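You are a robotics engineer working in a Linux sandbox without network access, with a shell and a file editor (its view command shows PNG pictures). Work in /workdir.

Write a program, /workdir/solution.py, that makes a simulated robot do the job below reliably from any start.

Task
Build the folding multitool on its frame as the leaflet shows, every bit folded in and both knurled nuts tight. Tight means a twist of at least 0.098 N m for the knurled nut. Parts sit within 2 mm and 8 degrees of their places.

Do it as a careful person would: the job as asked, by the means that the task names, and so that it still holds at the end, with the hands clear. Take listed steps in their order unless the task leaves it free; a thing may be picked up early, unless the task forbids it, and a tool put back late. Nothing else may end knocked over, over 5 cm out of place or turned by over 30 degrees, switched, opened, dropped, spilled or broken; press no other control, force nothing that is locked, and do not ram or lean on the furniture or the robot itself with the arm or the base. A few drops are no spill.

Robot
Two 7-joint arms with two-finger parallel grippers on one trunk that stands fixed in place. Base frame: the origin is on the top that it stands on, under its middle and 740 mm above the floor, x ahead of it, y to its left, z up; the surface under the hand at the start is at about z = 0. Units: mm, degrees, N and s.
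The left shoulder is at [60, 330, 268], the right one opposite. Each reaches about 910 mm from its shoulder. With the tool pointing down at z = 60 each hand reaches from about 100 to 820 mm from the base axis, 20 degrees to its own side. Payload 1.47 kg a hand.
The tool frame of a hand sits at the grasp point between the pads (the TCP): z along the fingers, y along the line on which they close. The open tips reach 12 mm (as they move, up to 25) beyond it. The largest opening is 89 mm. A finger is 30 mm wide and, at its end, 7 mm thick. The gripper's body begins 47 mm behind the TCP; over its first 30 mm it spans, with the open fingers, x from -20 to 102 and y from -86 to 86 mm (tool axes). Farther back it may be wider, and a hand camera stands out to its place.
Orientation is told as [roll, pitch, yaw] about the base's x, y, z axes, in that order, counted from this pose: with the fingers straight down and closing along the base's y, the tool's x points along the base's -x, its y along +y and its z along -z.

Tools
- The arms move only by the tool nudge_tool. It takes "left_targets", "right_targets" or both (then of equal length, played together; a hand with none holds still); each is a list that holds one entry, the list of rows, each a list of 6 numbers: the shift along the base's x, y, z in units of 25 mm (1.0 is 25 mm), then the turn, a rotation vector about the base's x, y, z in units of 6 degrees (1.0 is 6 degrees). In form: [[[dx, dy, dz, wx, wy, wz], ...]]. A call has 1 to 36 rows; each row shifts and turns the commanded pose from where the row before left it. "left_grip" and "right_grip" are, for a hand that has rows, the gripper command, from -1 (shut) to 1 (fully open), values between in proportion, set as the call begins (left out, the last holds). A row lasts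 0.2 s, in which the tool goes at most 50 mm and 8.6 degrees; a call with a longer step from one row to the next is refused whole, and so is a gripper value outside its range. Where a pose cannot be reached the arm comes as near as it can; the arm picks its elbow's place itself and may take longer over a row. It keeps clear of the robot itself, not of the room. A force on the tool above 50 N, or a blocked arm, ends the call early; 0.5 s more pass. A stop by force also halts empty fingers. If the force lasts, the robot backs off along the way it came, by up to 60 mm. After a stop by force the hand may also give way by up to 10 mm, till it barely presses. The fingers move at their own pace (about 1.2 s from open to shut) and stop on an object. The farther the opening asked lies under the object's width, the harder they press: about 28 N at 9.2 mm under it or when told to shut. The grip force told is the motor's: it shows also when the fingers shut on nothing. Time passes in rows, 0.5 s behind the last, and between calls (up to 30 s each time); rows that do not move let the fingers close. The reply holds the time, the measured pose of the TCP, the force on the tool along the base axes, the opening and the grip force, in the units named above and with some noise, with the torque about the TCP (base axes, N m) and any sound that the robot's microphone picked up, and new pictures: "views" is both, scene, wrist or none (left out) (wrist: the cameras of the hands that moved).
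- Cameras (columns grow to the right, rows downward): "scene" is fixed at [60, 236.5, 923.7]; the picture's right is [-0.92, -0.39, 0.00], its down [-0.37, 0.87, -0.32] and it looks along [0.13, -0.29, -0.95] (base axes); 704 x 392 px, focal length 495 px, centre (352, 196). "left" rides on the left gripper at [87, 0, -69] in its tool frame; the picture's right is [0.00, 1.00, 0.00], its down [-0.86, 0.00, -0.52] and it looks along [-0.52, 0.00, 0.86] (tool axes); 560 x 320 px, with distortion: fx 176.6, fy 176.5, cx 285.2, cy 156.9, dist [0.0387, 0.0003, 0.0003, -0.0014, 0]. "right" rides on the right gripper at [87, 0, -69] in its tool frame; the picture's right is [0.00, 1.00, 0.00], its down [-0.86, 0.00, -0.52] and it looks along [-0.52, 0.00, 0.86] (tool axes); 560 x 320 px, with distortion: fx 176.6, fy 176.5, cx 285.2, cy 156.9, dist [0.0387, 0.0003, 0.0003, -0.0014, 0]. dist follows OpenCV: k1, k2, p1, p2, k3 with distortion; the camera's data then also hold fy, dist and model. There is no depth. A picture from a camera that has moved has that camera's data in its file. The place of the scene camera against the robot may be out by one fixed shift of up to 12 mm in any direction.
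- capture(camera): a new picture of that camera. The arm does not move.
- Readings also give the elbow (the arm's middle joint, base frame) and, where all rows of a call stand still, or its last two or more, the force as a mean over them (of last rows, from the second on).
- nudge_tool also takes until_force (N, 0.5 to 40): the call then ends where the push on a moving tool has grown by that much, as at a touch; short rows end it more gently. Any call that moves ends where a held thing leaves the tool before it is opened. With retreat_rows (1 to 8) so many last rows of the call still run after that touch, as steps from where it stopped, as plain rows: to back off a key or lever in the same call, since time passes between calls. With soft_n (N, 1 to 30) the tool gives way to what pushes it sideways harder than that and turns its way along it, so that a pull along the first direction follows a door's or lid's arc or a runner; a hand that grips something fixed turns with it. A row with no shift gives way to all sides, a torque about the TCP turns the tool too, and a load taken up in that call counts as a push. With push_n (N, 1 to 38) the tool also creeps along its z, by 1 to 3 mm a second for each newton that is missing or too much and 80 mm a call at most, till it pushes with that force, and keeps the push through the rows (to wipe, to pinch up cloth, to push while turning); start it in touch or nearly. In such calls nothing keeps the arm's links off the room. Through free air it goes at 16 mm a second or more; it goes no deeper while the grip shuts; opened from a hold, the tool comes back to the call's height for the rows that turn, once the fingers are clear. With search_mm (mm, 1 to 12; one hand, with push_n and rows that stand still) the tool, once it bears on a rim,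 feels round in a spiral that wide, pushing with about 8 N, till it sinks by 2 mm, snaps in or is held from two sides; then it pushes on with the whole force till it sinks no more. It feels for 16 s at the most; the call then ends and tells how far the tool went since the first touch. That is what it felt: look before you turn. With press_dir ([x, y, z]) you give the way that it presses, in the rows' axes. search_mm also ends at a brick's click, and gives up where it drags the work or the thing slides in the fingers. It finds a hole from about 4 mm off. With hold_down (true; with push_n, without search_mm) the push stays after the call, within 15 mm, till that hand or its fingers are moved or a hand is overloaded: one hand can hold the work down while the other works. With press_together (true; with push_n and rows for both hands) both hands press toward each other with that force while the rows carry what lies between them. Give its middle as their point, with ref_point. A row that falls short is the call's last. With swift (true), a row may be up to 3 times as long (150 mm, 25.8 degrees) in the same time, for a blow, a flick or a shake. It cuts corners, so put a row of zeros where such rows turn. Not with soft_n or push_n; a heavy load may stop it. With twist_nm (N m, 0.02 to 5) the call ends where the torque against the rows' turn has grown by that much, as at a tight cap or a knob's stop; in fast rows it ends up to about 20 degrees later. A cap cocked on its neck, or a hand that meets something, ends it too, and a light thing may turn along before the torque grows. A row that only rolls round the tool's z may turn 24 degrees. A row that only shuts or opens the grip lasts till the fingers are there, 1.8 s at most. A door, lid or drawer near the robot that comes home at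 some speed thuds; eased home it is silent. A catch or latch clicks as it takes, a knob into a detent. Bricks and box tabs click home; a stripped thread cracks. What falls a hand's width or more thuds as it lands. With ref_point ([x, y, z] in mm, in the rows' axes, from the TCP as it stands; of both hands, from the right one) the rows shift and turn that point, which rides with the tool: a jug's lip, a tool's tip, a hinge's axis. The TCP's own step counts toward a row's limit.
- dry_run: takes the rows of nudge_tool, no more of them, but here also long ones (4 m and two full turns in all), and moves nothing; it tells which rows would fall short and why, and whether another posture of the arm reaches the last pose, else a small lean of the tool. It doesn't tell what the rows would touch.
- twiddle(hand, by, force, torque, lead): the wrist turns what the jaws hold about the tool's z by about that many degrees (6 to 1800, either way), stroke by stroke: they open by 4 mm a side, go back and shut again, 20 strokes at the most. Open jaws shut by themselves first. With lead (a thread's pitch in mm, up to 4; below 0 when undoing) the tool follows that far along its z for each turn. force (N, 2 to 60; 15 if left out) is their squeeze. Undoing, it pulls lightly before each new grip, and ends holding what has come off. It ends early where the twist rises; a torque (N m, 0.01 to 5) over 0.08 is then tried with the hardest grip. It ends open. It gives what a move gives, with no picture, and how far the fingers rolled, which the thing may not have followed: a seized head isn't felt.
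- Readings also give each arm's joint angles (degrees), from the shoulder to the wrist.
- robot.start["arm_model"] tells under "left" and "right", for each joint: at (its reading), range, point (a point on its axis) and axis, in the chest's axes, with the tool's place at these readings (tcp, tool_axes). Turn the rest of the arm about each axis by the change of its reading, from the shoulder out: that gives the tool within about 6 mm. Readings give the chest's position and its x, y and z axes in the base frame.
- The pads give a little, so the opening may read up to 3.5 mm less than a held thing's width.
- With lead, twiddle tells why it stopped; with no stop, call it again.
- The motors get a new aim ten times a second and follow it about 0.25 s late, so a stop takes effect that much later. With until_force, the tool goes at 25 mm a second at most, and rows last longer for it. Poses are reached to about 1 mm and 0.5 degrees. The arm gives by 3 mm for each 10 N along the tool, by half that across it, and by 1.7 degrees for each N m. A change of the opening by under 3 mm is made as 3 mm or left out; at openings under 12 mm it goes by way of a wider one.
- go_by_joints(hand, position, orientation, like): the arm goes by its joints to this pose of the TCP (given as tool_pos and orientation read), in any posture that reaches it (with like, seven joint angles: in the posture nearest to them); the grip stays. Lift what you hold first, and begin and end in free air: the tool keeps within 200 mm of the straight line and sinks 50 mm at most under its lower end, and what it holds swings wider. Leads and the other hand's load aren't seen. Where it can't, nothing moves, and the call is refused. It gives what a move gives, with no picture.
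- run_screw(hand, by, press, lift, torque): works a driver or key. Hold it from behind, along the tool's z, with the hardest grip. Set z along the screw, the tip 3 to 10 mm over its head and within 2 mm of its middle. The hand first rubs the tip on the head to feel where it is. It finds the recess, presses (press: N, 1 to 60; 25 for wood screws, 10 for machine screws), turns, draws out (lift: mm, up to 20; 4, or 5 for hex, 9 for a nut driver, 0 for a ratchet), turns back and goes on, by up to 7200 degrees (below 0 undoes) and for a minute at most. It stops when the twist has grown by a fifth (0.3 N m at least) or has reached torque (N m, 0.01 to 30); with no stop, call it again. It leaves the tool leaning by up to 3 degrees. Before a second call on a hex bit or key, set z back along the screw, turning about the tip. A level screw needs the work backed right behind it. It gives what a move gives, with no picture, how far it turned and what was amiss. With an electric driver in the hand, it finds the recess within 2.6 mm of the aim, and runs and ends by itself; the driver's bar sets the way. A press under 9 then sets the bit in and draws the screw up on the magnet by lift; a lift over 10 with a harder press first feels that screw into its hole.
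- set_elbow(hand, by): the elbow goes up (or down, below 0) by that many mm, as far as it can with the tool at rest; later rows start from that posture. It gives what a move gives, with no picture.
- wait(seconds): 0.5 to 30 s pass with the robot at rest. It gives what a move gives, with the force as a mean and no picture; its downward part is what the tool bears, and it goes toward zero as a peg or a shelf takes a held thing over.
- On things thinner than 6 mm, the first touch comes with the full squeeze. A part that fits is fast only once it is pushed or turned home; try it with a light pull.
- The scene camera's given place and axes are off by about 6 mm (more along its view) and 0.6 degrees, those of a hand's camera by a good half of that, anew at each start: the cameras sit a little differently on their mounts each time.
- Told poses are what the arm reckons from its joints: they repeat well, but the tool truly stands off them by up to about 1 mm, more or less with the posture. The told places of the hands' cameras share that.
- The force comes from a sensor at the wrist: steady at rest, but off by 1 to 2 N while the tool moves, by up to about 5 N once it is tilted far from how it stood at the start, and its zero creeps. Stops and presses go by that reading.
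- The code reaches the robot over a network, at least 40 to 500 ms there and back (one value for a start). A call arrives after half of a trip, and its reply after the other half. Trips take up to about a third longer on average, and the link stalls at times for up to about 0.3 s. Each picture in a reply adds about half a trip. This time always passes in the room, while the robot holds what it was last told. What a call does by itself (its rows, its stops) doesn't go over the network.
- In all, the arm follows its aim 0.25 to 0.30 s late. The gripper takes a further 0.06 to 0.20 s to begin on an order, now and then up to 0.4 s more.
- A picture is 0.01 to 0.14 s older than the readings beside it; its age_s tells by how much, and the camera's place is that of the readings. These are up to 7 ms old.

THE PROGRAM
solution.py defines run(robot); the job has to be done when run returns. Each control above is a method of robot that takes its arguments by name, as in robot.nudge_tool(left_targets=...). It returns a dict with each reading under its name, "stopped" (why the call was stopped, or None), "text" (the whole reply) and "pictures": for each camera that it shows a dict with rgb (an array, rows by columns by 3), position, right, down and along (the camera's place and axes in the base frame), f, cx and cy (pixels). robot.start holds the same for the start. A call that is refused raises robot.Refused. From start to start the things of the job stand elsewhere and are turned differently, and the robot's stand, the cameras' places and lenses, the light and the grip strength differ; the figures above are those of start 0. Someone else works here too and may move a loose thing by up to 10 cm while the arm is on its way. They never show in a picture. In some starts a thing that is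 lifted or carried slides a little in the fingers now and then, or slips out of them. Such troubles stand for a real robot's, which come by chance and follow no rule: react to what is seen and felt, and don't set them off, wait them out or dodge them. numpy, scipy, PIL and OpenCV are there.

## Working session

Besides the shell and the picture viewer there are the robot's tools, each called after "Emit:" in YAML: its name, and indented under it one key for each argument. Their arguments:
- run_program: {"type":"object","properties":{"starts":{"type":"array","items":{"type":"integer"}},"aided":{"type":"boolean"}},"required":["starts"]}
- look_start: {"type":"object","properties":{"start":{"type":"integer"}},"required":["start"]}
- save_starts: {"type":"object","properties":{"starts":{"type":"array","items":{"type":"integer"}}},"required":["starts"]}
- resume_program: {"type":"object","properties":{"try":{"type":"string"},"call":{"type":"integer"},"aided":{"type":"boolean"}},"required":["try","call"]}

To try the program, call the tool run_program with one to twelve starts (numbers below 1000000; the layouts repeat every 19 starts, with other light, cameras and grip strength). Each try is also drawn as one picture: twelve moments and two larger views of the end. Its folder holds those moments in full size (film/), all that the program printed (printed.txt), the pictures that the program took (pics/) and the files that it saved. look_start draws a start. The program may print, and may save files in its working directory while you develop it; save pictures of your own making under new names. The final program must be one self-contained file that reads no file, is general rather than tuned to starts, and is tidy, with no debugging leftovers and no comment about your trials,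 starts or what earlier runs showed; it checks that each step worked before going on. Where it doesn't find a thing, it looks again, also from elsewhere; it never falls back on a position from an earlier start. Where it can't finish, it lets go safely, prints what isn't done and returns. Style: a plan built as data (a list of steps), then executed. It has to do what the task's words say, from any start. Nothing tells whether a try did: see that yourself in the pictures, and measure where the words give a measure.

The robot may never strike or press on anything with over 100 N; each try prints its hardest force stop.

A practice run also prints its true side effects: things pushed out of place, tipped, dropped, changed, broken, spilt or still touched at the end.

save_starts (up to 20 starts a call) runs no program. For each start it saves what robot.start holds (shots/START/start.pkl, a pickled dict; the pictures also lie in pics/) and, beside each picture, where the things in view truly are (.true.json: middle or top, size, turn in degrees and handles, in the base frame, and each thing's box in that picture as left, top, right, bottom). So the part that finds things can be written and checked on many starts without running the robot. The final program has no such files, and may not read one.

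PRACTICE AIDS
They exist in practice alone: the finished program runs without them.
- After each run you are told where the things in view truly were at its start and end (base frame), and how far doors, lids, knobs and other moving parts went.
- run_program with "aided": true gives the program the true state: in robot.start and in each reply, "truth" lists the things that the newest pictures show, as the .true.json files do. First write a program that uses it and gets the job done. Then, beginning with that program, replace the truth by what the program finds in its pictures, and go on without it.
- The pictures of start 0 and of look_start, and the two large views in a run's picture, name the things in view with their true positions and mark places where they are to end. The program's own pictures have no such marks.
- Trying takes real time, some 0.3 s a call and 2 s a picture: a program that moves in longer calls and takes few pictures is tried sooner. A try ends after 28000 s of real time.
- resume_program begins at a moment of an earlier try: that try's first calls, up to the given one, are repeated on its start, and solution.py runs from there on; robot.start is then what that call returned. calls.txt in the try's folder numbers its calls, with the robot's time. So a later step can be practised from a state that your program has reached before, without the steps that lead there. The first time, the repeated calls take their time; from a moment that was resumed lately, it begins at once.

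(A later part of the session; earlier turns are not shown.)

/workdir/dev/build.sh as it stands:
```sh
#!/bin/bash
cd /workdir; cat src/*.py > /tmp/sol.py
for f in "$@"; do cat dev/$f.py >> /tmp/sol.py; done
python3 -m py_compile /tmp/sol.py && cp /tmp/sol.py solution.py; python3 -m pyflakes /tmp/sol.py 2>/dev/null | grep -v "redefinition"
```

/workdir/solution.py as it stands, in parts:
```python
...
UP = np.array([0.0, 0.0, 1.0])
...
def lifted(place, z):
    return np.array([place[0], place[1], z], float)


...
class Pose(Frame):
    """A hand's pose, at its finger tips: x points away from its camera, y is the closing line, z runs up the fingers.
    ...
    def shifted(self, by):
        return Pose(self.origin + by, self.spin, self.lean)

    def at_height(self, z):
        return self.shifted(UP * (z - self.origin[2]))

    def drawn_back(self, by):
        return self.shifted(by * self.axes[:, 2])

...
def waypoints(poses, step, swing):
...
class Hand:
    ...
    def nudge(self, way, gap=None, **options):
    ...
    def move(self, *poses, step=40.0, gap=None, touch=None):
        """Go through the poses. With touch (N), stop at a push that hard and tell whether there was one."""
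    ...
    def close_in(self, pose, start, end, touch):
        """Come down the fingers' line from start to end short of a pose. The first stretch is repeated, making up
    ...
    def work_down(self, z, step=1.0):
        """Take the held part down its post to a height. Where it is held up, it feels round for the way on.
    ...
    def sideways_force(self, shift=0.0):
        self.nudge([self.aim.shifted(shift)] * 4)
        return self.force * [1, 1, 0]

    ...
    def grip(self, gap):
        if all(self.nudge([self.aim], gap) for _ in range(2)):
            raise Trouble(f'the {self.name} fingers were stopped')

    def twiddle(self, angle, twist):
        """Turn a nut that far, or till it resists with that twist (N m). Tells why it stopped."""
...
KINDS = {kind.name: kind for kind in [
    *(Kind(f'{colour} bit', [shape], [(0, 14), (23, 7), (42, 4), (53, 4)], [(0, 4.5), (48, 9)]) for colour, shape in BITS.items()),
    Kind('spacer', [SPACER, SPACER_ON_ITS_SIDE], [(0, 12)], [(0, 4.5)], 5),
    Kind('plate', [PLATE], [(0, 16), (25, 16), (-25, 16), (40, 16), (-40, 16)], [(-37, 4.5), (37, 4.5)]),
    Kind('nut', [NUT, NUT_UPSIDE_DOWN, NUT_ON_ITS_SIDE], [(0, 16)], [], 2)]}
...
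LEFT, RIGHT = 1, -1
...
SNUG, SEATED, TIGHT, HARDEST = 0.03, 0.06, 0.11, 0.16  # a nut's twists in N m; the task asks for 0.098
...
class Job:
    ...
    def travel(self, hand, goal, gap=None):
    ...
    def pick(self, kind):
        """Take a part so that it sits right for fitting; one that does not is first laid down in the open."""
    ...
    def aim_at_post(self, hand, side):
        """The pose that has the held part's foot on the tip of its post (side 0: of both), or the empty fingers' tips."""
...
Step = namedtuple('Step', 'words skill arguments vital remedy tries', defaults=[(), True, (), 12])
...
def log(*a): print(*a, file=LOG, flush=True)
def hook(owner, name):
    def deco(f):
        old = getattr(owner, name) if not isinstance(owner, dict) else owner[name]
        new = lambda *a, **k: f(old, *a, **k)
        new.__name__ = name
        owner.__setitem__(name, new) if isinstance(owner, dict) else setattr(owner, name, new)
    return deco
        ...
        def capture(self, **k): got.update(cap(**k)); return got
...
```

```bash
cd /workdir; cat src/40_arm.py; sed -n 283,332p src/60_job.py; grep -n "POST_TOP\|^NUT\|^POST\|THREAD_PITCH\|^PLATE\|^CLEAR" src/10_base.py src/20_view.py src/30_shape.py src/50_bench.py; ls -la --time-style=full-iso runs/062_start136/ | head -20; stat -c '%y' runs/062_start136/pics/* | sort | sed -n '1p;$p'
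```

```text
# ---------------------------------------------------------------- the hands

TIP = 25.2  # how far the shut finger tips reach beyond the TCP
WRIST = 285.0  # how far the wrist lies behind them
CAMERA = np.array([-87.0, 0.0, 94.0])  # where a hand carries its camera
WIDE_OPEN = 89.0
THREAD_PITCH = 0.8
CRAMPED = 210.0  # nearer to its foot than this, an arm has to swing its elbow out
CLEAR = 76.0  # finger tips and what they hold pass over the posts at this height
ARM_FEET = {'left': np.array([60.0, 330.0, 0.0]), 'right': np.array([60.0, -330.0, 0.0])}
COLUMNS = [np.zeros(3), *ARM_FEET.values()]  # where the robot's trunk and arms stand on the table


class Trouble(Exception):
    """A step went wrong in a way that another try may mend."""


class Dropped(Trouble):
    """The held part has left the fingers."""

    def __init__(self, kind):
        super().__init__(f'the {kind.name} slipped out of the fingers')
        self.kind = kind


class Fault(Trouble):
    """A check has found something wrong with the work."""


class Pose(Frame):
    """A hand's pose, at its finger tips: x points away from its camera, y is the closing line, z runs up the fingers.

    The spin is the yaw as the wrist has it, so it may lie beyond half a turn. The lean is a rotation vector.
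    """

    def __init__(self, tip, spin, lean=(0.0, 0.0, 0.0)):
        self.spin, self.lean = float(spin), np.array(lean, float)
        super().__init__(tip, turn(lean) @ turn(UP * spin))

    @classmethod
    def pitched(cls, tip, spin, pitch):
        """Leaning over the finger tips, away from the camera if the pitch is above 0."""
        return cls(tip, spin, pitch * heading(spin + 90))

    def shifted(self, by):
        return Pose(self.origin + by, self.spin, self.lean)

    def at_height(self, z):
        return self.shifted(UP * (z - self.origin[2]))

    def drawn_back(self, by):
        return self.shifted(by * self.axes[:, 2])

    def toward(self, other, share):
        pairs = (self.origin, other.origin), (self.spin, other.spin), (self.lean, other.lean)
        return Pose(*(a + (b - a) * share for a, b in pairs))


def hand_hull(gap):
    """Outermost points of a hand: finger tips, finger links, the box on its back and its camera."""
    return np.array([[x, side * y, z] for side in (-1, 1) for xs, y, z in (
        ((-15, 15), gap / 2 + 7, 0), ((-15, 15), 55 + gap / 3, 68), ((57,), 30, 105), ((-112,), 28, 74)) for x in xs])


def waypoints(poses, step, swing):
    way = list(poses[:1])
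    for a, b in zip(poses, poses[1:]):
        angle = abs(b.spin - a.spin) + np.linalg.norm(b.lean - a.lean)
        count = int(np.ceil(max(np.linalg.norm(b.origin - a.origin) / step, angle / swing)))
        way += [a.toward(b, (i + 1) / count) for i in range(count)]
    return way


def rows_along(way):
    return [[*map(float, (b.outer(TIP * UP) - a.outer(TIP * UP)) / 25), *map(float, rotvec(b.axes @ a.axes.T) / 6)]
            for a, b in zip(way, way[1:])]


class Hand:
    """One arm. Rows go on from the commanded pose, the aim; the measured pose scatters round it."""

    def __init__(self, robot, name):
        self.robot, self.name, self.side = robot, name, 1 if name == 'left' else -1
        self.mount, self.board_colour = np.zeros(6), None
        self.load = None
        self.read(robot.start)
        self.camera = self.pose.seeing(camera_frame(robot.start['pictures'][name]))

    def spin_for(self, yaw, place, wrist=0.0):
        """The spin with this yaw at which the last joint comes nearest to the given angle."""
        near = bearing(place - ARM_FEET[self.name]) + self.side * (wrist + 170)
        return near + wrap(yaw - near)

    def read(self, reply, aim=None):
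        axes = Rotation.from_euler('xyz', reply[f'{self.name}_orientation'], degrees=True).as_matrix()
        hinge = np.cross(UP, axes[:, 2])
        size = np.linalg.norm(hinge)
        lean = hinge / max(size, 1e-9) * np.degrees(np.arctan2(size, axes[2, 2]))
        tcp = np.array(reply[f'{self.name}_tool_pos'], float)
        spin = self.spin_for(rotvec(turn(-lean) @ axes)[2], tcp + 250 * axes[:, 2], reply[f'{self.name}_joint angles'][6])
        self.pose = Pose(tcp - TIP * axes[:, 2], spin, lean)
        self.gap, self.joints = reply[f'{self.name}_finger_gap'], reply[f'{self.name}_joint angles']
        self.force = np.array(reply.get(f'{self.name}_mean force', reply[f'{self.name}_wrist_force']))
        self.on_aim = aim is not None and not reply.get('stopped') and np.linalg.norm(aim.origin - self.pose.origin) < 2.5
        self.readings = self.readings + 1 if self.on_aim else 1
        self.aim = aim.toward(self.pose, 1 / min(self.readings, 6)) if self.on_aim else self.pose
        return reply.get('stopped')

    def nudge(self, way, gap=None, **options):
        if gap is not None:
            options[f'{self.name}_grip'] = float(np.clip((gap + 0.6) / 45 - 1, -1, 1))
        reply = self.robot.nudge_tool(**{f'{self.name}_targets': [rows_along([self.aim, *way])]}, **options)
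        stopped = self.read(reply, None if 'push_n' in options else way[-1])
        if self.load and (self.gap < 2 or 'left the tool' in (stopped or '')):
            kind, self.load = self.load.kind, None
            raise Dropped(kind)
        return stopped

    def move(self, *poses, step=40.0, gap=None, touch=None):
        """Go through the poses. With touch (N), stop at a push that hard and tell whether there was one."""
        options = {} if touch is None else {'until_force': touch}
        way = waypoints([self.aim, *poses], step, 8.0)[1:] + [poses[-1]] * (touch is None)
        misses = 0
        while way:
            part, way = way[:28], way[28:]
            stopped = self.nudge(waypoints([self.aim, part[0]], 45.0, 8.3)[1:-1] + part, gap, **options)
            if stopped and touch is not None:
                return True
            if stopped:
                raise Trouble(f'the {self.name} arm was stopped: {stopped}')
            if not self.on_aim and touch is None:
                misses += 1
                lags = [np.linalg.norm(pose.origin - self.pose.origin) + abs(pose.spin - self.pose.spin) for pose in part]
                if misses < 4:
                    way = part[min(np.argmin(lags) + 1, len(part) - 1):] + way
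                elif lags[-1] > 10:
                    raise Trouble(f'the {self.name} arm fell short of its aim')
        return False

    def close_in(self, pose, start, end, touch):
        """Come down the fingers' line from start to end short of a pose. The first stretch is repeated, making up
        for its sideways miss, till it runs true. Tells whether something was touched."""
        for _ in range(5):
            if self.move(pose.drawn_back(start), pose.drawn_back(start - 3.5), step=1.2, touch=touch):
                return True
            miss = apart(pose.inner(self.pose.origin), 0)
            if miss < 0.4:
                break
            self.aim = self.aim.toward(self.pose, 0.6)
        if miss > 2:
            raise Trouble(f'the {self.name} arm does not get into line')
        return self.move(self.aim.drawn_back(end - pose.inner(self.aim.origin)[2]), step=1.0, touch=touch)

    def work_down(self, z, step=1.0):
        """Take the held part down its post to a height. Where it is held up, it feels round for the way on.

        If it finds none it pushes no harder, since the part would turn in the fingers and slip past the post.
        """
        resting = self.force[2]
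        while self.pose.origin[2] > z + 0.6:
            before = self.pose.origin[2]
            if not self.move(self.aim.at_height(z), step=step, touch=8) and self.force[2] < resting + 2.5:
                return
            if self.pose.origin[2] > before - 0.4:
                self.nudge([self.aim] * 2, push_n=8, search_mm=2)
                if self.pose.origin[2] > before - 2:
                    return

    def sideways_force(self, shift=0.0):
        self.nudge([self.aim.shifted(shift)] * 4)
        return self.force * [1, 1, 0]

    def ease(self, unloaded):
        """Shift till the held part no longer bears sideways on its post, or it would spin as the fingers open."""
        shift = 0.0
        for _ in range(8):
            push = self.sideways_force(shift) - unloaded
            if np.linalg.norm(push) < 0.5:
                return
            shift = 0.3 * push / np.linalg.norm(push)

    def overhang(self, pose):
        """How far the hand and what it holds hang under the middle of its finger tips."""
        points = hand_hull(self.gap)
        if self.load:
            points = np.concatenate([points, self.load.body()])
        return -(points @ pose.axes[2]).min()

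    def outreach(self, pose):
        return apart(pose.outer(WRIST * UP), ARM_FEET[self.name])

    def aloft(self, pose):
        return pose.drawn_back(max(0, CLEAR + self.overhang(pose) - pose.origin[2]) / pose.axes[2, 2])

    def way_up(self):
        """Poses that lead to the height for travelling: up the fingers' line, veering off if the robot is in the way."""
        top = self.aloft(self.aim)
        if top.origin[2] > self.aim.origin[2] + 1:
            veers = [by * heading(yaw) for by in (25, 60) for yaw in (0, 45, -45, 90, -90)]
            for share, veer in [(1, 0), *product((0.5, 0), veers)]:
                way = [self.aim.toward(top, share), top.shifted(veer)]
                if not self.hindrance(*way):
                    return way
        return [self.aim]

    def rise(self):
        self.move(self.aim.drawn_back(6), step=3)
        self.move(*self.way_up(), step=25)

    def grip(self, gap):
        if all(self.nudge([self.aim], gap) for _ in range(2)):
            raise Trouble(f'the {self.name} fingers were stopped')

    def twiddle(self, angle, twist):
        """Turn a nut that far, or till it resists with that twist (N m). Tells why it stopped."""
        try:
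            reply = self.robot.twiddle(hand=self.name, by=angle, force=min(250 * twist, 15), torque=twist, lead=THREAD_PITCH)
        except self.robot.Refused:
            self.read(self.robot.wait(seconds=0.5))
            self.grip(24)
            return ''
        return self.read(reply) or ''

    def hindrance(self, *poses):
        """Why the arm could not go through these poses; empty if it can."""
        rows = rows_along(waypoints([self.aim, *poses], 120.0, 45.0))
        text = self.robot.dry_run(**{f'{self.name}_targets': [rows]})['text'] if rows else ''
        return '' if 'every row is in reach' in text else text

    def look(self):
        picture = self.robot.capture(camera=self.name)['pictures'][self.name]
        corners = self.pose.outer([[-15, -self.gap / 2, 0], [-15, self.gap / 2, 0]])
        view = View(picture, self.pose.carrying(self.camera), self.mount, self.board_colour, corners)
        self.board_colour = view.board_colour
        return view

    def looking_at(self, place, yaw, z=CLEAR, back=0.0, pitch=0.0):
        """The pose with the camera straight above a place, or that far short of it."""
        tip = lifted(place, z) - ((turn([0, pitch, 0]) @ CAMERA)[0] + back) * heading(yaw)
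        return Pose.pitched(tip, self.spin_for(yaw, tip), pitch)

    def change_posture(self, control, **arguments):
        try:
            self.read(control(hand=self.name, **arguments))
        except self.robot.Refused:
            pass

    def keep_elbow_up(self):
        """Left alone, the elbow wanders sideways and down, toward the walls."""
        if abs(np.sin(np.radians(self.joints[1])) * np.sin(np.radians(self.joints[2]))) > 0.28:
            self.change_posture(self.robot.set_elbow, by=300)

    def unwind_shoulder(self):
        """With the upper arm upright, turn the first and third joints against each other till the third is central."""
        self.change_posture(self.robot.go_by_joints, position=self.pose.outer(TIP * UP).tolist(),
                            orientation=Rotation.from_matrix(self.pose.axes).as_euler('xyz', degrees=True).tolist(),
                            like=[wrap(self.joints[0] + self.joints[2]), 0.0, 0.0, *self.joints[3:]])

    def sweep(self, poses, gap=None):
        """Go through poses in free air, a stretch at a time."""
        way = waypoints([self.aim, *poses], 25.0 if self.load else 40.0, 8.0)[1:]
        count = int(np.ceil(len(way) / 12))
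        for i in range(count):
            self.move(*way[i * len(way) // count:(i + 1) * len(way) // count], step=45.0, gap=gap)
            self.keep_elbow_up()
            raise Trouble(f'what was taken for the {name} does not lift')
        hand.load = Thing(thing.kind, seat, shape=thing.shape)
        self.bench.remove(thing)
        hand.rise()
        self.planned = None
        return deep and grasp.proper and abs(hand.gap - grasp.width) < 1.8

    def pick(self, kind):
        """Take a part so that it sits right for fitting; one that does not is first laid down in the open."""
        for _ in range(7):
            self.get_ready()
            thing, grasp = self.approach(kind)
            if self.take(thing, grasp):
                return grasp.hand
            self.lay_down(grasp.hand)
        raise Trouble(f'the {kind.name} does not sit right in the fingers')

    def let_go(self, hand):
        """Open the fingers, a little higher if they have touched, since their tips reach out as they open."""
        if not hand.on_aim:
            hand.move(hand.aim.shifted(1.2 * UP))
        hand.load = None
        hand.grip(min(hand.gap + 8, WIDE_OPEN))
        hand.rise()

    def resting_poses(self, hand, room):
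        """Poses that set the held thing down in the open, turned as far toward the right way up as the hand can lean."""
        held = hand.load
        up = held.frame.axes @ held.shape.up
        askew = np.degrees(np.arctan2(up[0], up[2]))
        pitch = wrap(180 - askew) if abs(askew) > 150 else np.clip(-askew, LEAN_FORWARD, LEAN_BACK)
        body, obstacles = held.body(), self.bench.obstacles()
        for place, angle in product(self.bench.free_places()[:20], (0, 180, 45 * hand.side, -45 * hand.side)):
            yaw = self.bench.holder.yaw + 90 - hand.side * 90 + angle
            pose = Pose.pitched(place, hand.spin_for(yaw, place), pitch)
            pose = pose.shifted(lifted(place - pose.outer((body.min(0) + body.max(0)) / 2), hand.overhang(pose) + 1.2))
            untried = all(apart(pose.origin, other) > 25 for other in self.bad_places)
            if untried and clearance(pose.inner(obstacles), hand.gap + room, 0) > 5:
                yield pose

    def topple(self, hand, pose, height):
        """Sweep a finger over a thing that may stand on edge, so that it falls flat."""
        over = Pose(lifted(pose.origin, BOARD_TOP + 0.7 * height), pose.spin)
        if not self.reach_down(hand, over, 22):
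            hand.move(hand.aim.shifted(18 * over.axes[:, 1]), step=2, touch=5)
        hand.rise()

    def lay_down(self, hand):
        self.unwind(hand)
        held, width = hand.load, hand.load.kind.holds[0][1]
src/30_shape.py:176:BOARD_TOP, PEG_TOP, HOLDER_TOP, POST_TOP = 9.0, 21.0, 29.0, 65.0
src/30_shape.py:177:POST_OFFSET = 37.0
src/30_shape.py:184:POST = Shape(steely, [(0, 0, 2)], [arc(0, 1.6, 0), arc(0, 2.5, 0, z=-0.9)], 36.0, 0)
src/30_shape.py:189:PLATE = Shape(blackish, [(-37, 37, 8)],
src/30_shape.py:192:NUT = Shape(steely, [(0, 0, 7)], [arc(0, 5.2, 0), arc(0, 7.9, 6.8, z=-3.7)], 10.5, 0, 7.1)
src/30_shape.py:193:NUT_UPSIDE_DOWN = Shape(steely, [(0, 0, 7)], [arc(0, 7.9, 0), arc(0, -2.4, 0)], 10.5, 0, 3.4, -UP)
src/30_shape.py:194:NUT_ON_ITS_SIDE = Roller(steely, [(-4.6, 7.9), (4.6, 7.9), (5.9, 5.2)])
src/50_bench.py:54:        return self.holder.outer([side * POST_OFFSET, 0, POST_TOP - HOLDER_TOP])
src/50_bench.py:83:            for z in np.arange(HOLDER_TOP, POST_TOP + 6, 8):
src/50_bench.py:178:                 for side in (-1, 1) for z in (POST_TOP, POST_TOP + 4)]
total 23076
drwxr-xr-x   4 agent agent    4096 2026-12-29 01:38:31.649892284 +0000 .
drwxr-xr-x 234 agent agent   12288 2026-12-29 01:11:55.557892284 +0000 ..
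-rw-r--r--   1 agent agent    9770 1970-01-01 00:00:00.000000000 +0000 calls.txt
drwxr-xr-x   2 agent agent    4096 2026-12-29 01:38:31.461892284 +0000 film
-rw-r--r--   1 agent agent 1547199 1970-01-01 00:00:00.000000000 +0000 film.png
-rw-r--r--   1 agent agent   55757 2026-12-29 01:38:11.317892284 +0000 log.txt
drwxr-xr-x   2 agent agent    4096 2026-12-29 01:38:08.519995320 +0000 pics
-rw-r--r--   1 agent agent      70 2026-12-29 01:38:11.317892284 +0000 printed.txt
-rw-r--r--   1 agent agent   93396 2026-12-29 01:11:38.988885509 +0000 solution.py
-rw-r--r--   1 agent agent    1127 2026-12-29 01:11:40.937046904 +0000 state00.pkl
-rw-r--r--   1 agent agent    1127 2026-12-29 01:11:51.021407695 +0000 state01.pkl
-rw-r--r--   1 agent agent    4176 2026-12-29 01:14:59.182974894 +0000 state02.pkl
-rw-r--r--   1 agent agent    6515 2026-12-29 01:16:12.290088056 +0000 state03.pkl
-rw-r--r--   1 agent agent    6515 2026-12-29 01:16:15.867148192 +0000 state04.pkl
-rw-r--r--   1 agent agent    6515 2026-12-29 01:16:19.557311473 +0000 state05.pkl
-rw-r--r--   1 agent agent    7171 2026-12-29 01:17:23.557545296 +0000 state06.pkl
-rw-r--r--   1 agent agent    7171 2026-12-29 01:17:26.883662605 +0000 state07.pkl
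-rw-r--r--   1 agent agent    9507 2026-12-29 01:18:55.307118439 +0000 state08.pkl
-rw-r--r--   1 agent agent    9507 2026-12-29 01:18:58.942173145 +0000 state09.pkl
1970-01-01 00:00:00.000000000 +0000
1970-01-01 00:00:00.000000000 +0000
```

```bash
cd /workdir; cat > dev/exp23.py <<'EOF'

def truth_now(hand):
    T = hand.robot.capture(camera=hand.name).get('truth', [])
    v = {t['name'][0] if 'bit' in t['name'] else 'F': round((t['yaw'] + 180) % 180 - 90) for t in T if 'bit' in t['name'] and t['centre'][2] > 29 or 'frame' in t['name']}
    nuts = [(t['yaw'], t['centre'], t['tilt']) for t in T if 'nut' in t['name'] and t['centre'][2] > 30]
    frame = [t for t in T if 'frame' in t['name']]
    return ' '.join('%s%d' % x for x in sorted(v.items())) + ' | %s' % nuts, (frame[0]['centre'][2] if frame else None)
def cycles(job):
    rng = np.random.default_rng(int(abs(job.hands[0].camera.origin[0] * 1e6 + job.bench.holder.origin[0] * 1e3)))
    hand = job.pick(KINDS['nut'])
    pose = job.aim_at_post(hand, LEFT)
    hand.load = None
    spin, place, z = pose.spin, pose.origin, pose.origin[2]
    todo = [(h, dx) for h in (0.5, 1.5, 1.5, 3.0) for dx in (-0.7, 0.7)] + [(-9, 0.7), (-9, -0.7)]
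    for k in rng.permutation(10):
        h, dx = todo[k]
        dy = rng.choice([-0.5, 0, 0.5])
        def note(what):
            text, fz = truth_now(hand)
            log('CYC', h, dx, dy, what, text, 'fz', fz, '| F', (hand.force - unloaded).round(1), 'at', (hand.pose.origin - place).round(1), 'gap %.1f' % hand.gap)
            return fz
        pose = Pose(lifted(place + [dx, dy, 0], z), spin)
        job.travel(hand, pose.drawn_back(8))
        unloaded = hand.sideways_force()
        fz0 = note('before')
        if h < -5:
            hand.close_in(pose, 6, -5, 5)
            hand.work_down(z - 1.9)
            note('on')
            hand.grip(22)
        else:
            hand.close_in(pose, 8, h, 5)
            hand.sideways_force()
            note('hover')
            hand.grip(22)
            note('dropped')
        hand.move(Pose(lifted(place, z - 1.3), spin), step=1)
        st = hand.twiddle(360, SNUG); note('twiddled ' + st)
        hand.grip(24)
        place = lifted((place + hand.pose.origin) / 2, z)
        low = Pose(lifted(place, z - 1.6), spin)
        for n in range(8):
            hand.nudge(waypoints([hand.aim, Pose(low.origin, spin - 170)], 10, 8.3)[1:][:35] + [Pose(low.origin, spin - 170)])
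            hand.grip(0)
            if hand.gap < 13:
                log('CYC lost', hand.gap); note('lost'); return
            hand.move(Pose(low.origin + 0.3 * UP, spin))
            if n >= 2:
                hand.move(hand.aim.shifted(3 * UP), step=1)
                fz = truth_now(hand)[1]
                log('UNDO', n, fz0, fz)
                if fz is not None and fz0 is not None and fz <= fz0 + 0.5:
                    break
                hand.move(hand.aim.shifted(-3 * UP), step=0.5)
            hand.grip(22)
        else:
            log('CYC stuck'); return
        hand.move(hand.aim.at_height(z + 12), step=4)
@hook(globals(), 'make_plan')
def _(old):
    return [*old()[:10], Step('cycles', cycles, vital=False, tries=1)]
EOF
dev/build.sh debug exp23; tail -3 solution.py
```

```text
@hook(globals(), 'make_plan')
def _(old):
    return [*old()[:10], Step('cycles', cycles, vital=False, tries=1)]
```

Emit:
run_program:
  starts: [101,104,132,133,135,136,143,145,146,147,149,39]
  aided: true

```text
start 101: the program ran to its end; ended at 1855 s after 851 calls; force stops 0; side effects: tool nut is still touched; picture: runs/063_start101/film.png
truly, at the start (base frame, mm): blue hex bit middle [355.0, 214.0, 24.0], turned -90.0 degrees; brass spacer middle [245.0, -115.0, 24.0], turned -90.0 degrees; green star bit middle [300.0, 114.0, 24.0], turned -90.0 degrees; brass spacer middle [245.0, -160.0, 24.0], turned -90.0 degrees; red hex bit middle [245.0, 213.0, 24.0], turned -90.0 degrees; brass spacer middle [245.0, -205.0, 24.0], turned -90.0 degrees; purple cross bit middle [410.0, 114.0, 24.0], turned -90.0 degrees; brass spacer middle [293.0, -115.0, 24.0], turned -90.0 degrees; orange hex bit middle [300.0, 214.0, 24.0], turned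 -90.0 degrees; brass spacer middle [293.0, -160.0, 24.0], turned -90.0 degrees; black side plate middle [405.0, -165.0, 23.0], turned -90.0 degrees; knurled nut middle [231.0, 42.0, 14.0], turned 29.0 degrees; knurled nut middle [178.0, -268.0, 5.0], turned 71.0 degrees; multitool leaflet middle [601.0, -35.0, 133.0], turned -89.0 degrees; multitool frame middle [310.0, -5.0, 45.0], turned -90.0 degrees; multitool job board middle [335.0, -5.0, 14.0], turned -90.0 degrees
truly, at the end (base frame, mm): blue hex bit middle [311.0, 6.0, 32.0], turned -89.0 degrees; brass spacer middle [245.0, -115.0, 24.0], turned -90.0 degrees; green star bit middle [310.0, -15.0, 37.0], turned 89.0 degrees; brass spacer middle [245.0, -160.0, 24.0], turned -90.0 degrees; red hex bit middle [245.0, 213.0, 24.0], turned -90.0 degrees; brass spacer middle [245.0, -205.0, 24.0], turned -90.0 degrees; purple cross bit middle [410.0, 113.0, 24.0], turned -90.0 degrees; orange hex bit middle [300.0, 213.0, 24.0], turned -90.0 degrees; brass spacer middle [293.0, -160.0, 24.0], turned -90.0 degrees; knurled nut middle [310.0, 33.0, 83.0], turned -63.0 degrees; knurled nut middle [178.0, -268.0, 5.0], turned 71.0 degrees; multitool frame middle [310.0, -5.0, 45.0], turned -90.0 degrees; multitool job board middle [335.0, -5.0, 14.0], turned -90.0 degrees; multitool leaflet middle [601.0, -35.0, 133.0], turned -89.0 degrees
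put a spacer on the right post: the spacer has slid in the fingers
put a spacer on the right post: the spacer has slid in the fingers
put a spacer on the right post: the spacer has slid in the fingers
put a spacer on the right post: the spacer has slid in the fingers
put a spacer on the right post: the spacer has slid in the fingers
put a spacer on the right post: the spacer has slid in the fingers
put a spacer on the right post: the spacer has slid in the fingers
put a spacer on the right post: the spacer slipped out of the fingers
The multitool is built, with every bit folded in and both nuts tight.

start 104: the program ran to its end; ended at 1245 s after 636 calls; force stops 0; side effects: tool nut is still touched; picture: runs/063_start104/film.png
truly, at the start (base frame, mm): blue hex bit middle [305.0, 164.0, 24.0], turned -90.0 degrees; brass spacer middle [195.0, -165.0, 24.0], turned -90.0 degrees; green star bit middle [250.0, 63.0, 24.0], turned -90.0 degrees; brass spacer middle [195.0, -210.0, 24.0], turned -90.0 degrees; red hex bit middle [195.0, 163.0, 24.0], turned -90.0 degrees; brass spacer middle [195.0, -255.0, 24.0], turned -90.0 degrees; purple cross bit middle [360.0, 64.0, 24.0], turned -90.0 degrees; brass spacer middle [243.0, -165.0, 24.0], turned -90.0 degrees; orange hex bit middle [250.0, 163.0, 24.0], turned -90.0 degrees; brass spacer middle [243.0, -210.0, 24.0], turned -90.0 degrees; black side plate middle [355.0, -215.0, 23.0], turned -90.0 degrees; multitool leaflet middle [545.0, -35.0, 133.0], turned -89.0 degrees; multitool frame middle [260.0, -55.0, 45.0], turned -90.0 degrees; multitool job board middle [285.0, -55.0, 14.0], turned -90.0 degrees
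truly, at the end (base frame, mm): blue hex bit middle [254.0, -44.0, 32.0], turned -105.0 degrees; brass spacer middle [195.0, -165.0, 24.0], turned -90.0 degrees; green star bit middle [268.0, -67.0, 34.0], turned 75.0 degrees; brass spacer middle [195.0, -210.0, 24.0], turned -90.0 degrees; red hex bit middle [195.0, 163.0, 24.0], turned -90.0 degrees; brass spacer middle [195.0, -255.0, 24.0], turned -90.0 degrees; purple cross bit middle [360.0, 63.0, 24.0], turned -90.0 degrees; orange hex bit middle [250.0, 163.0, 24.0], turned -90.0 degrees; brass spacer middle [243.0, -210.0, 24.0], turned -90.0 degrees; black side plate middle [355.0, -215.0, 23.0], turned -90.0 degrees; knurled nut middle [260.0, -18.0, 82.0], turned 15.0 degrees; knurled nut middle [8.0, -117.0, 5.0], turned 162.0 degrees; multitool frame middle [261.0, -55.0, 45.0], turned -90.0 degrees; multitool job board middle [285.0, -55.0, 14.0], turned -90.0 degrees; multitool leaflet middle [545.0, -35.0, 133.0], turned -89.0 degrees
The multitool is built, with every bit folded in and both nuts tight.

start 132: the program ran to its end; ended at 1039 s after 575 calls; force stops 0; side effects: tool nut is still touched; picture: runs/063_start132/film.png
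truly, at the start (base frame, mm): blue hex bit middle [305.0, 164.0, 24.0], turned -90.0 degrees; green star bit middle [250.0, 63.0, 24.0], turned -90.0 degrees; red hex bit middle [195.0, 163.0, 24.0], turned -90.0 degrees; brass spacer middle [195.0, -255.0, 24.0], turned -90.0 degrees; purple cross bit middle [360.0, 64.0, 24.0], turned -90.0 degrees; brass spacer middle [243.0, -165.0, 24.0], turned -90.0 degrees; orange hex bit middle [250.0, 163.0, 24.0], turned -90.0 degrees; brass spacer middle [243.0, -210.0, 24.0], turned -90.0 degrees; black side plate middle [355.0, -215.0, 23.0], turned -90.0 degrees; knurled nut middle [196.0, -79.0, 14.0], turned 62.0 degrees; knurled nut middle [392.0, -248.0, 14.0], turned -64.0 degrees; multitool leaflet middle [553.0, -76.0, 133.0], turned -93.0 degrees; multitool frame middle [260.0, -55.0, 45.0], turned -90.0 degrees; multitool job board middle [285.0, -55.0, 14.0], turned -90.0 degrees
truly, at the end (base frame, mm): blue hex bit middle [260.0, -44.0, 32.0], turned -91.0 degrees; brass spacer middle [195.0, -165.0, 24.0], turned -90.0 degrees; green star bit middle [268.0, -66.0, 34.0], turned 74.0 degrees; brass spacer middle [195.0, -210.0, 24.0], turned -90.0 degrees; red hex bit middle [195.0, 164.0, 24.0], turned -90.0 degrees; purple cross bit middle [360.0, 64.0, 24.0], turned -90.0 degrees; orange hex bit middle [250.0, 164.0, 24.0], turned -90.0 degrees; brass spacer middle [243.0, -210.0, 24.0], turned -90.0 degrees; black side plate middle [355.0, -215.0, 23.0], turned -90.0 degrees; knurled nut middle [260.0, -17.0, 83.0], turned 105.0 degrees; knurled nut middle [392.0, -248.0, 14.0], turned -64.0 degrees; multitool frame middle [261.0, -55.0, 45.0], turned -90.0 degrees; multitool job board middle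 [285.0, -55.0, 14.0], turned -90.0 degrees; multitool leaflet middle [553.0, -76.0, 133.0], turned -93.0 degrees
The multitool is built, with every bit folded in and both nuts tight.

start 133: the program ran to its end; ended at 1195 s after 581 calls; force stops 0; side effects: tool nut is still touched; picture: runs/063_start133/film.png
truly, at the start (base frame, mm): blue hex bit middle [305.0, 214.0, 24.0], turned -90.0 degrees; brass spacer middle [195.0, -115.0, 24.0], turned -90.0 degrees; green star bit middle [250.0, 113.0, 24.0], turned -90.0 degrees; brass spacer middle [195.0, -160.0, 24.0], turned -90.0 degrees; red hex bit middle [195.0, 213.0, 24.0], turned -90.0 degrees; brass spacer middle [195.0, -205.0, 24.0], turned -90.0 degrees; purple cross bit middle [360.0, 114.0, 24.0], turned -90.0 degrees; brass spacer middle [243.0, -115.0, 24.0], turned -90.0 degrees; orange hex bit middle [250.0, 213.0, 24.0], turned -90.0 degrees; brass spacer middle [243.0, -160.0, 24.0], turned -90.0 degrees; black side plate middle [355.0, -165.0, 23.0], turned -90.0 degrees; knurled nut middle [119.0, 100.0, 5.0], turned -78.0 degrees; knurled nut middle [406.0, -182.0, 14.0], turned -155.0 degrees; multitool leaflet middle [551.0, -18.0, 133.0], turned -92.0 degrees; multitool frame middle [260.0, -5.0, 45.0], turned -90.0 degrees; multitool job board middle [285.0, -5.0, 14.0], turned -90.0 degrees
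truly, at the end (base frame, mm): blue hex bit middle [262.0, 5.0, 32.0], turned -85.0 degrees; brass spacer middle [195.0, -115.0, 24.0], turned -90.0 degrees; green star bit middle [264.0, -16.0, 36.0], turned 83.0 degrees; brass spacer middle [195.0, -160.0, 24.0], turned -90.0 degrees; red hex bit middle [195.0, 213.0, 24.0], turned -90.0 degrees; brass spacer middle [195.0, -205.0, 24.0], turned -90.0 degrees; purple cross bit middle [360.0, 113.0, 24.0], turned -90.0 degrees; orange hex bit middle [250.0, 213.0, 24.0], turned -90.0 degrees; brass spacer middle [243.0, -160.0, 24.0], turned -90.0 degrees; knurled nut middle [260.0, 32.0, 83.0], turned -15.0 degrees; multitool frame middle [260.0, -5.0, 45.0], turned -90.0 degrees; multitool job board middle [285.0, -5.0, 14.0], turned -90.0 degrees; multitool leaflet middle [551.0, -18.0, 133.0], turned -92.0 degrees
The multitool is built, with every bit folded in and both nuts tight.

start 135: the program ran to its end; ended at 1234 s after 579 calls; force stops 0; side effects: tool nut is still touched; picture: runs/063_start135/film.png
truly, at the start (base frame, mm): blue hex bit middle [355.0, 264.0, 24.0], turned -90.0 degrees; brass spacer middle [245.0, -65.0, 24.0], turned -90.0 degrees; green star bit middle [300.0, 164.0, 24.0], turned -90.0 degrees; brass spacer middle [245.0, -110.0, 24.0], turned -90.0 degrees; red hex bit middle [245.0, 263.0, 24.0], turned -90.0 degrees; brass spacer middle [245.0, -155.0, 24.0], turned -90.0 degrees; purple cross bit middle [410.0, 164.0, 24.0], turned -90.0 degrees; brass spacer middle [293.0, -65.0, 24.0], turned -90.0 degrees; orange hex bit middle [300.0, 264.0, 24.0], turned -90.0 degrees; brass spacer middle [293.0, -110.0, 24.0], turned -90.0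 degrees; black side plate middle [405.0, -115.0, 23.0], turned -90.0 degrees; knurled nut middle [461.0, 45.0, 14.0], turned -85.0 degrees; knurled nut middle [205.0, -31.0, 14.0], turned 86.0 degrees; multitool frame middle [310.0, 45.0, 45.0], turned -90.0 degrees; multitool leaflet middle [597.0, 56.0, 133.0], turned -90.0 degrees; multitool job board middle [335.0, 45.0, 14.0], turned -90.0 degrees
truly, at the end (base frame, mm): blue hex bit middle [310.0, 56.0, 32.0], turned -91.0 degrees; green star bit middle [320.0, 33.0, 35.0], turned 69.0 degrees; brass spacer middle [245.0, -110.0, 24.0], turned -90.0 degrees; red hex bit middle [245.0, 263.0, 24.0], turned -90.0 degrees; brass spacer middle [245.0, -155.0, 24.0], turned -90.0 degrees; purple cross bit middle [410.0, 163.0, 24.0], turned -90.0 degrees; orange hex bit middle [300.0, 263.0, 24.0], turned -90.0 degrees; knurled nut middle [461.0, 45.0, 14.0], turned -85.0 degrees; knurled nut middle [311.0, 83.0, 82.0], turned 133.0 degrees; multitool frame middle [310.0, 45.0, 45.0], turned -90.0 degrees; multitool job board middle [335.0, 45.0, 14.0], turned -90.0 degrees; multitool leaflet middle [597.0, 56.0, 133.0], turned -90.0 degrees
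The multitool is built, with every bit folded in and both nuts tight.

start 136: the program ran to its end; ended at 1409 s after 594 calls; force stops 0; side effects: tool nut is still touched; picture: runs/063_start136/film.png
truly, at the start (base frame, mm): blue hex bit middle [305.0, 264.0, 24.0], turned -90.0 degrees; brass spacer middle [195.0, -65.0, 24.0], turned -90.0 degrees; green star bit middle [250.0, 163.0, 24.0], turned -90.0 degrees; brass spacer middle [195.0, -110.0, 24.0], turned -90.0 degrees; red hex bit middle [195.0, 263.0, 24.0], turned -90.0 degrees; brass spacer middle [195.0, -155.0, 24.0], turned -90.0 degrees; purple cross bit middle [360.0, 164.0, 24.0], turned -90.0 degrees; brass spacer middle [243.0, -65.0, 24.0], turned -90.0 degrees; orange hex bit middle [250.0, 263.0, 24.0], turned -90.0 degrees; brass spacer middle [243.0, -110.0, 24.0], turned -90.0 degrees; black side plate middle [355.0, -115.0, 23.0], turned -90.0 degrees; knurled nut middle [218.0, 86.0, 14.0], turned 39.0 degrees; knurled nut middle [115.0, -81.0, 5.0], turned 18.0 degrees; multitool leaflet middle [543.0, 71.0, 133.0], turned -88.0 degrees; multitool frame middle [260.0, 45.0, 45.0], turned -90.0 degrees; multitool job board middle [285.0, 45.0, 14.0], turned -90.0 degrees
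truly, at the end (base frame, mm): blue hex bit middle [271.0, 58.0, 35.0], turned -66.0 degrees; brass spacer middle [195.0, -65.0, 24.0], turned -90.0 degrees; green star bit middle [279.0, 27.0, 34.0], turned 45.0 degrees; brass spacer middle [195.0, -110.0, 24.0], turned -90.0 degrees; red hex bit middle [195.0, 263.0, 24.0], turned -90.0 degrees; brass spacer middle [195.0, -155.0, 24.0], turned -90.0 degrees; purple cross bit middle [360.0, 163.0, 24.0], turned -90.0 degrees; orange hex bit middle [250.0, 263.0, 24.0], turned -90.0 degrees; brass spacer middle [243.0, -110.0, 24.0], turned -90.0 degrees; black side plate middle [355.0, -115.0, 23.0], turned -90.0 degrees; knurled nut middle [260.0, 82.0, 82.0], turned -166.0 degrees; knurled nut middle [115.0, -81.0, 5.0], turned 18.0 degrees; multitool frame middle [260.0, 45.0, 45.0], turned -89.0 degrees; multitool job board middle [285.0, 45.0, 14.0], turned -90.0 degrees; multitool leaflet middle [543.0, 71.0, 133.0], turned -88.0 degrees
The multitool is built, with every bit folded in and both nuts tight.

start 143: the program ran to its end; ended at 413 s after 309 calls; force stops 0; side effects: none; picture: runs/063_start143/film.png
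truly, at the start (base frame, mm): blue hex bit middle [305.0, 313.0, 24.0], turned -90.0 degrees; green star bit middle [250.0, 213.0, 24.0], turned -90.0 degrees; purple cross bit middle [360.0, 213.0, 24.0], turned -90.0 degrees; brass spacer middle [243.0, -15.0, 24.0], turned -90.0 degrees; orange hex bit middle [250.0, 313.0, 24.0], turned -90.0 degrees; brass spacer middle [243.0, -60.0, 24.0], turned -90.0 degrees; black side plate middle [355.0, -65.0, 23.0], turned -90.0 degrees; knurled nut middle [415.0, -139.0, 14.0], turned 129.0 degrees; knurled nut middle [224.0, -145.0, 14.0], turned -23.0 degrees; multitool leaflet middle [538.0, 99.0, 133.0], turned -90.0 degrees; multitool frame middle [260.0, 95.0, 45.0], turned -90.0 degrees; multitool job board middle [285.0, 95.0, 14.0], turned -90.0 degrees
truly, at the end (base frame, mm): red hex bit middle [195.0, 313.0, 24.0], turned -90.0 degrees; brass spacer middle [195.0, -105.0, 24.0], turned -90.0 degrees; purple cross bit middle [360.0, 213.0, 24.0], turned -90.0 degrees; orange hex bit middle [250.0, 313.0, 24.0], turned -90.0 degrees; knurled nut middle [217.0, -159.0, 14.0], turned -19.0 degrees; multitool job board middle [285.0, 95.0, 14.0], turned -90.0 degrees; multitool leaflet middle [538.0, 99.0, 133.0], turned -90.0 degrees
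cycles: the nut slipped out of the fingers
Not done: cycles

start 145: the program ran to its end; ended at 1183 s after 615 calls; force stops 0; side effects: tool nut is still touched; picture: runs/063_start145/film.png
truly, at the start (base frame, mm): blue hex bit middle [305.0, 164.0, 24.0], turned -90.0 degrees; brass spacer middle [195.0, -165.0, 24.0], turned -90.0 degrees; green star bit middle [250.0, 63.0, 24.0], turned -90.0 degrees; brass spacer middle [195.0, -210.0, 24.0], turned -90.0 degrees; red hex bit middle [195.0, 163.0, 24.0], turned -90.0 degrees; brass spacer middle [195.0, -255.0, 24.0], turned -90.0 degrees; purple cross bit middle [360.0, 64.0, 24.0], turned -90.0 degrees; brass spacer middle [243.0, -165.0, 24.0], turned -90.0 degrees; orange hex bit middle [250.0, 163.0, 24.0], turned -90.0 degrees; brass spacer middle [243.0, -210.0, 24.0], turned -90.0 degrees; black side plate middle [355.0, -215.0, 23.0], turned -90.0 degrees; knurled nut middle [194.0, -226.0, 14.0], turned -97.0 degrees; knurled nut middle [299.0, -110.0, 14.0], turned 141.0 degrees; multitool leaflet middle [550.0, -55.0, 133.0], turned -92.0 degrees; multitool frame middle [260.0, -55.0, 45.0], turned -90.0 degrees; multitool job board middle [285.0, -55.0, 14.0], turned -90.0 degrees
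truly, at the end (base frame, mm): blue hex bit middle [266.0, -44.0, 32.0], turned -77.0 degrees; brass spacer middle [195.0, -165.0, 24.0], turned -90.0 degrees; green star bit middle [272.0, -68.0, 36.0], turned 65.0 degrees; brass spacer middle [195.0, -210.0, 24.0], turned -90.0 degrees; brass spacer middle [195.0, -255.0, 24.0], turned -90.0 degrees; purple cross bit middle [360.0, 63.0, 24.0], turned -90.0 degrees; orange hex bit middle [250.0, 163.0, 24.0], turned -90.0 degrees; brass spacer middle [243.0, -210.0, 24.0], turned -90.0 degrees; black side plate middle [355.0, -215.0, 23.0], turned -90.0 degrees; knurled nut middle [194.0, -226.0, 14.0], turned -97.0 degrees; knurled nut middle [260.0, -18.0, 83.0], turned -15.0 degrees; multitool frame middle [260.0, -55.0, 45.0], turned -89.0 degrees; multitool job board middle [285.0, -55.0, 14.0], turned -90.0 degrees; multitool leaflet middle [550.0, -55.0, 133.0], turned -92.0 degrees
The multitool is built, with every bit folded in and both nuts tight.

start 146: the program ran to its end; ended at 1362 s after 736 calls; force stops 0; side effects: tool nut is still touched; picture: runs/063_start146/film.png
truly, at the start (base frame, mm): blue hex bit middle [355.0, 314.0, 24.0], turned -90.0 degrees; brass spacer middle [245.0, -15.0, 24.0], turned -90.0 degrees; green star bit middle [300.0, 214.0, 24.0], turned -90.0 degrees; brass spacer middle [245.0, -60.0, 24.0], turned -90.0 degrees; red hex bit middle [245.0, 313.0, 24.0], turned -90.0 degrees; brass spacer middle [245.0, -105.0, 24.0], turned -90.0 degrees; purple cross bit middle [410.0, 214.0, 24.0], turned -90.0 degrees; brass spacer middle [293.0, -15.0, 24.0], turned -90.0 degrees; orange hex bit middle [300.0, 314.0, 24.0], turned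 -90.0 degrees; brass spacer middle [293.0, -60.0, 24.0], turned -90.0 degrees; black side plate middle [405.0, -65.0, 23.0], turned -90.0 degrees; knurled nut middle [442.0, -145.0, 14.0], turned -52.0 degrees; knurled nut middle [168.0, -220.0, 5.0], turned -157.0 degrees; multitool frame middle [310.0, 95.0, 45.0], turned -90.0 degrees; multitool leaflet middle [599.0, 99.0, 133.0], turned -89.0 degrees; multitool job board middle [335.0, 95.0, 14.0], turned -90.0 degrees
truly, at the end (base frame, mm): blue hex bit middle [317.0, 106.0, 32.0], turned -75.0 degrees; brass spacer middle [245.0, -15.0, 24.0], turned -90.0 degrees; green star bit middle [328.0, 77.0, 36.0], turned 48.0 degrees; brass spacer middle [245.0, -60.0, 24.0], turned -90.0 degrees; purple cross bit middle [410.0, 213.0, 24.0], turned -90.0 degrees; brass spacer middle [310.0, 57.0, 32.0], turned -130.0 degrees; brass spacer middle [293.0, -60.0, 24.0], turned -90.0 degrees; black side plate middle [405.0, -65.0, 23.0], turned -90.0 degrees; knurled nut middle [311.0, 132.0, 82.0], turned -174.0 degrees; knurled nut middle [168.0, -220.0, 5.0], turned -157.0 degrees; multitool frame middle [310.0, 94.0, 45.0], turned -90.0 degrees; multitool job board middle [335.0, 95.0, 14.0], turned -90.0 degrees; multitool leaflet middle [599.0, 99.0, 133.0], turned -89.0 degrees
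put the green bit on the right post: the green bit slipped out of the fingers
put the green bit on the right post: the fingers missed the green bit
put the green bit on the right post: the fingers missed the green bit
put the green bit on the right post: the green bit slipped out of the fingers
The multitool is built, with every bit folded in and both nuts tight.

start 147: the program ran to its end; ended at 1284 s after 577 calls; force stops 0; side effects: tool nut is still touched; picture: runs/063_start147/film.png
truly, at the start (base frame, mm): blue hex bit middle [305.0, 164.0, 24.0], turned -90.0 degrees; brass spacer middle [195.0, -165.0, 24.0], turned -90.0 degrees; green star bit middle [250.0, 63.0, 24.0], turned -90.0 degrees; red hex bit middle [195.0, 163.0, 24.0], turned -90.0 degrees; brass spacer middle [195.0, -255.0, 24.0], turned -90.0 degrees; purple cross bit middle [360.0, 64.0, 24.0], turned -90.0 degrees; brass spacer middle [243.0, -165.0, 24.0], turned -90.0 degrees; orange hex bit middle [250.0, 163.0, 24.0], turned -90.0 degrees; brass spacer middle [243.0, -210.0, 24.0], turned -90.0 degrees; black side plate middle [355.0, -215.0, 23.0], turned -90.0 degrees; knurled nut middle [293.0, -201.0, 14.0], turned 137.0 degrees; knurled nut middle [308.0, 23.0, 14.0], turned 18.0 degrees; multitool leaflet middle [546.0, -52.0, 133.0], turned -91.0 degrees; multitool frame middle [260.0, -55.0, 45.0], turned -90.0 degrees; multitool job board middle [285.0, -55.0, 14.0], turned -90.0 degrees
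truly, at the end (base frame, mm): blue hex bit middle [267.0, -44.0, 32.0], turned -74.0 degrees; brass spacer middle [195.0, -165.0, 24.0], turned -90.0 degrees; green star bit middle [284.0, -80.0, 35.0], turned 27.0 degrees; brass spacer middle [195.0, -210.0, 24.0], turned -90.0 degrees; red hex bit middle [195.0, 163.0, 24.0], turned -90.0 degrees; brass spacer middle [195.0, -255.0, 24.0], turned -90.0 degrees; purple cross bit middle [360.0, 63.0, 24.0], turned -90.0 degrees; orange hex bit middle [250.0, 163.0, 24.0], turned -90.0 degrees; brass spacer middle [243.0, -210.0, 24.0], turned -90.0 degrees; black side plate middle [355.0, -215.0, 23.0], turned -90.0 degrees; knurled nut middle [293.0, -201.0, 14.0], turned 137.0 degrees; knurled nut middle [261.0, -19.0, 82.0], turned 74.0 degrees; multitool frame middle [260.0, -55.0, 45.0], turned -90.0 degrees; multitool job board middle [285.0, -55.0, 14.0], turned -90.0 degrees; multitool leaflet middle [546.0, -52.0, 133.0], turned -91.0 degrees
The multitool is built, with every bit folded in and both nuts tight.

start 149: the program ran to its end; ended at 1186 s after 577 calls; force stops 0; side effects: tool nut is still touched; picture: runs/063_start149/film.png
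truly, at the start (base frame, mm): blue hex bit middle [355.0, 263.0, 24.0], turned -90.0 degrees; brass spacer middle [245.0, -65.0, 24.0], turned -90.0 degrees; green star bit middle [300.0, 163.0, 24.0], turned -90.0 degrees; brass spacer middle [245.0, -110.0, 24.0], turned -90.0 degrees; red hex bit middle [245.0, 263.0, 24.0], turned -90.0 degrees; brass spacer middle [245.0, -155.0, 24.0], turned -90.0 degrees; purple cross bit middle [410.0, 163.0, 24.0], turned -90.0 degrees; brass spacer middle [293.0, -65.0, 24.0], turned -90.0 degrees; orange hex bit middle [300.0, 263.0, 24.0], turned -90.0 degrees; brass spacer middle [293.0, -110.0, 24.0], turned -90.0 degrees; black side plate middle [405.0, -115.0, 23.0], turned -90.0 degrees; knurled nut middle [397.0, -27.0, 14.0], turned 85.0 degrees; knurled nut middle [412.0, 88.0, 14.0], turned -51.0 degrees; multitool leaflet middle [599.0, 68.0, 133.0], turned -87.0 degrees; multitool frame middle [310.0, 45.0, 45.0], turned -90.0 degrees; multitool job board middle [335.0, 45.0, 14.0], turned -90.0 degrees
truly, at the end (base frame, mm): blue hex bit middle [315.0, 56.0, 32.0], turned -80.0 degrees; brass spacer middle [245.0, -65.0, 24.0], turned -90.0 degrees; green star bit middle [320.0, 33.0, 36.0], turned 69.0 degrees; brass spacer middle [245.0, -110.0, 24.0], turned -90.0 degrees; red hex bit middle [245.0, 263.0, 24.0], turned -90.0 degrees; brass spacer middle [245.0, -155.0, 24.0], turned -90.0 degrees; purple cross bit middle [410.0, 163.0, 24.0], turned -90.0 degrees; orange hex bit middle [300.0, 263.0, 24.0], turned -90.0 degrees; brass spacer middle [293.0, -110.0, 24.0], turned -90.0 degrees; black side plate middle [405.0, -115.0, 23.0], turned -90.0 degrees; knurled nut middle [397.0, -27.0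, 14.0], turned 85.0 degrees; knurled nut middle [311.0, 83.0, 82.0], turned 13.0 degrees; multitool frame middle [310.0, 45.0, 45.0], turned -90.0 degrees; multitool job board middle [335.0, 45.0, 14.0], turned -90.0 degrees; multitool leaflet middle [599.0, 68.0, 133.0], turned -87.0 degrees
The multitool is built, with every bit folded in and both nuts tight.

start 39: the program ran to its end; ended at 1281 s after 600 calls; force stops 0; side effects: tool nut is still touched; picture: runs/063_start39/film.png
truly, at the start (base frame, mm): blue hex bit middle [355.0, 214.0, 24.0], turned -90.0 degrees; brass spacer middle [245.0, -115.0, 24.0], turned -90.0 degrees; green star bit middle [300.0, 114.0, 24.0], turned -90.0 degrees; brass spacer middle [245.0, -160.0, 24.0], turned -90.0 degrees; red hex bit middle [245.0, 213.0, 24.0], turned -90.0 degrees; brass spacer middle [245.0, -205.0, 24.0], turned -90.0 degrees; purple cross bit middle [410.0, 114.0, 24.0], turned -90.0 degrees; brass spacer middle [293.0, -115.0, 24.0], turned -90.0 degrees; orange hex bit middle [300.0, 214.0, 24.0], turned -90.0 degrees; brass spacer middle [293.0, -160.0, 24.0], turned -90.0 degrees; black side plate middle [405.0, -165.0, 23.0], turned -90.0 degrees; knurled nut middle [158.0, -186.0, 5.0], turned 37.0 degrees; knurled nut middle [436.0, -109.0, 14.0], turned -99.0 degrees; multitool leaflet middle [601.0, -13.0, 133.0], turned -92.0 degrees; multitool frame middle [310.0, -5.0, 45.0], turned -90.0 degrees; multitool job board middle [335.0, -5.0, 14.0], turned -90.0 degrees
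truly, at the end (base frame, mm): blue hex bit middle [317.0, 6.0, 32.0], turned -75.0 degrees; green star bit middle [320.0, -17.0, 36.0], turned 71.0 degrees; purple cross bit middle [410.0, 114.0, 24.0], turned -90.0 degrees; orange hex bit middle [300.0, 214.0, 24.0], turned -90.0 degrees; brass spacer middle [293.0, -160.0, 24.0], turned -90.0 degrees; black side plate middle [405.0, -165.0, 23.0], turned -90.0 degrees; knurled nut middle [158.0, -186.0, 5.0], turned 37.0 degrees; knurled nut middle [311.0, 31.0, 82.0], turned -47.0 degrees; multitool frame middle [311.0, -5.0, 45.0], turned -90.0 degrees; multitool job board middle [335.0, -5.0, 14.0], turned -90.0 degrees; multitool leaflet middle [601.0, -13.0, 133.0], turned -92.0 degrees
The multitool is built, with every bit folded in and both nuts tight.
```

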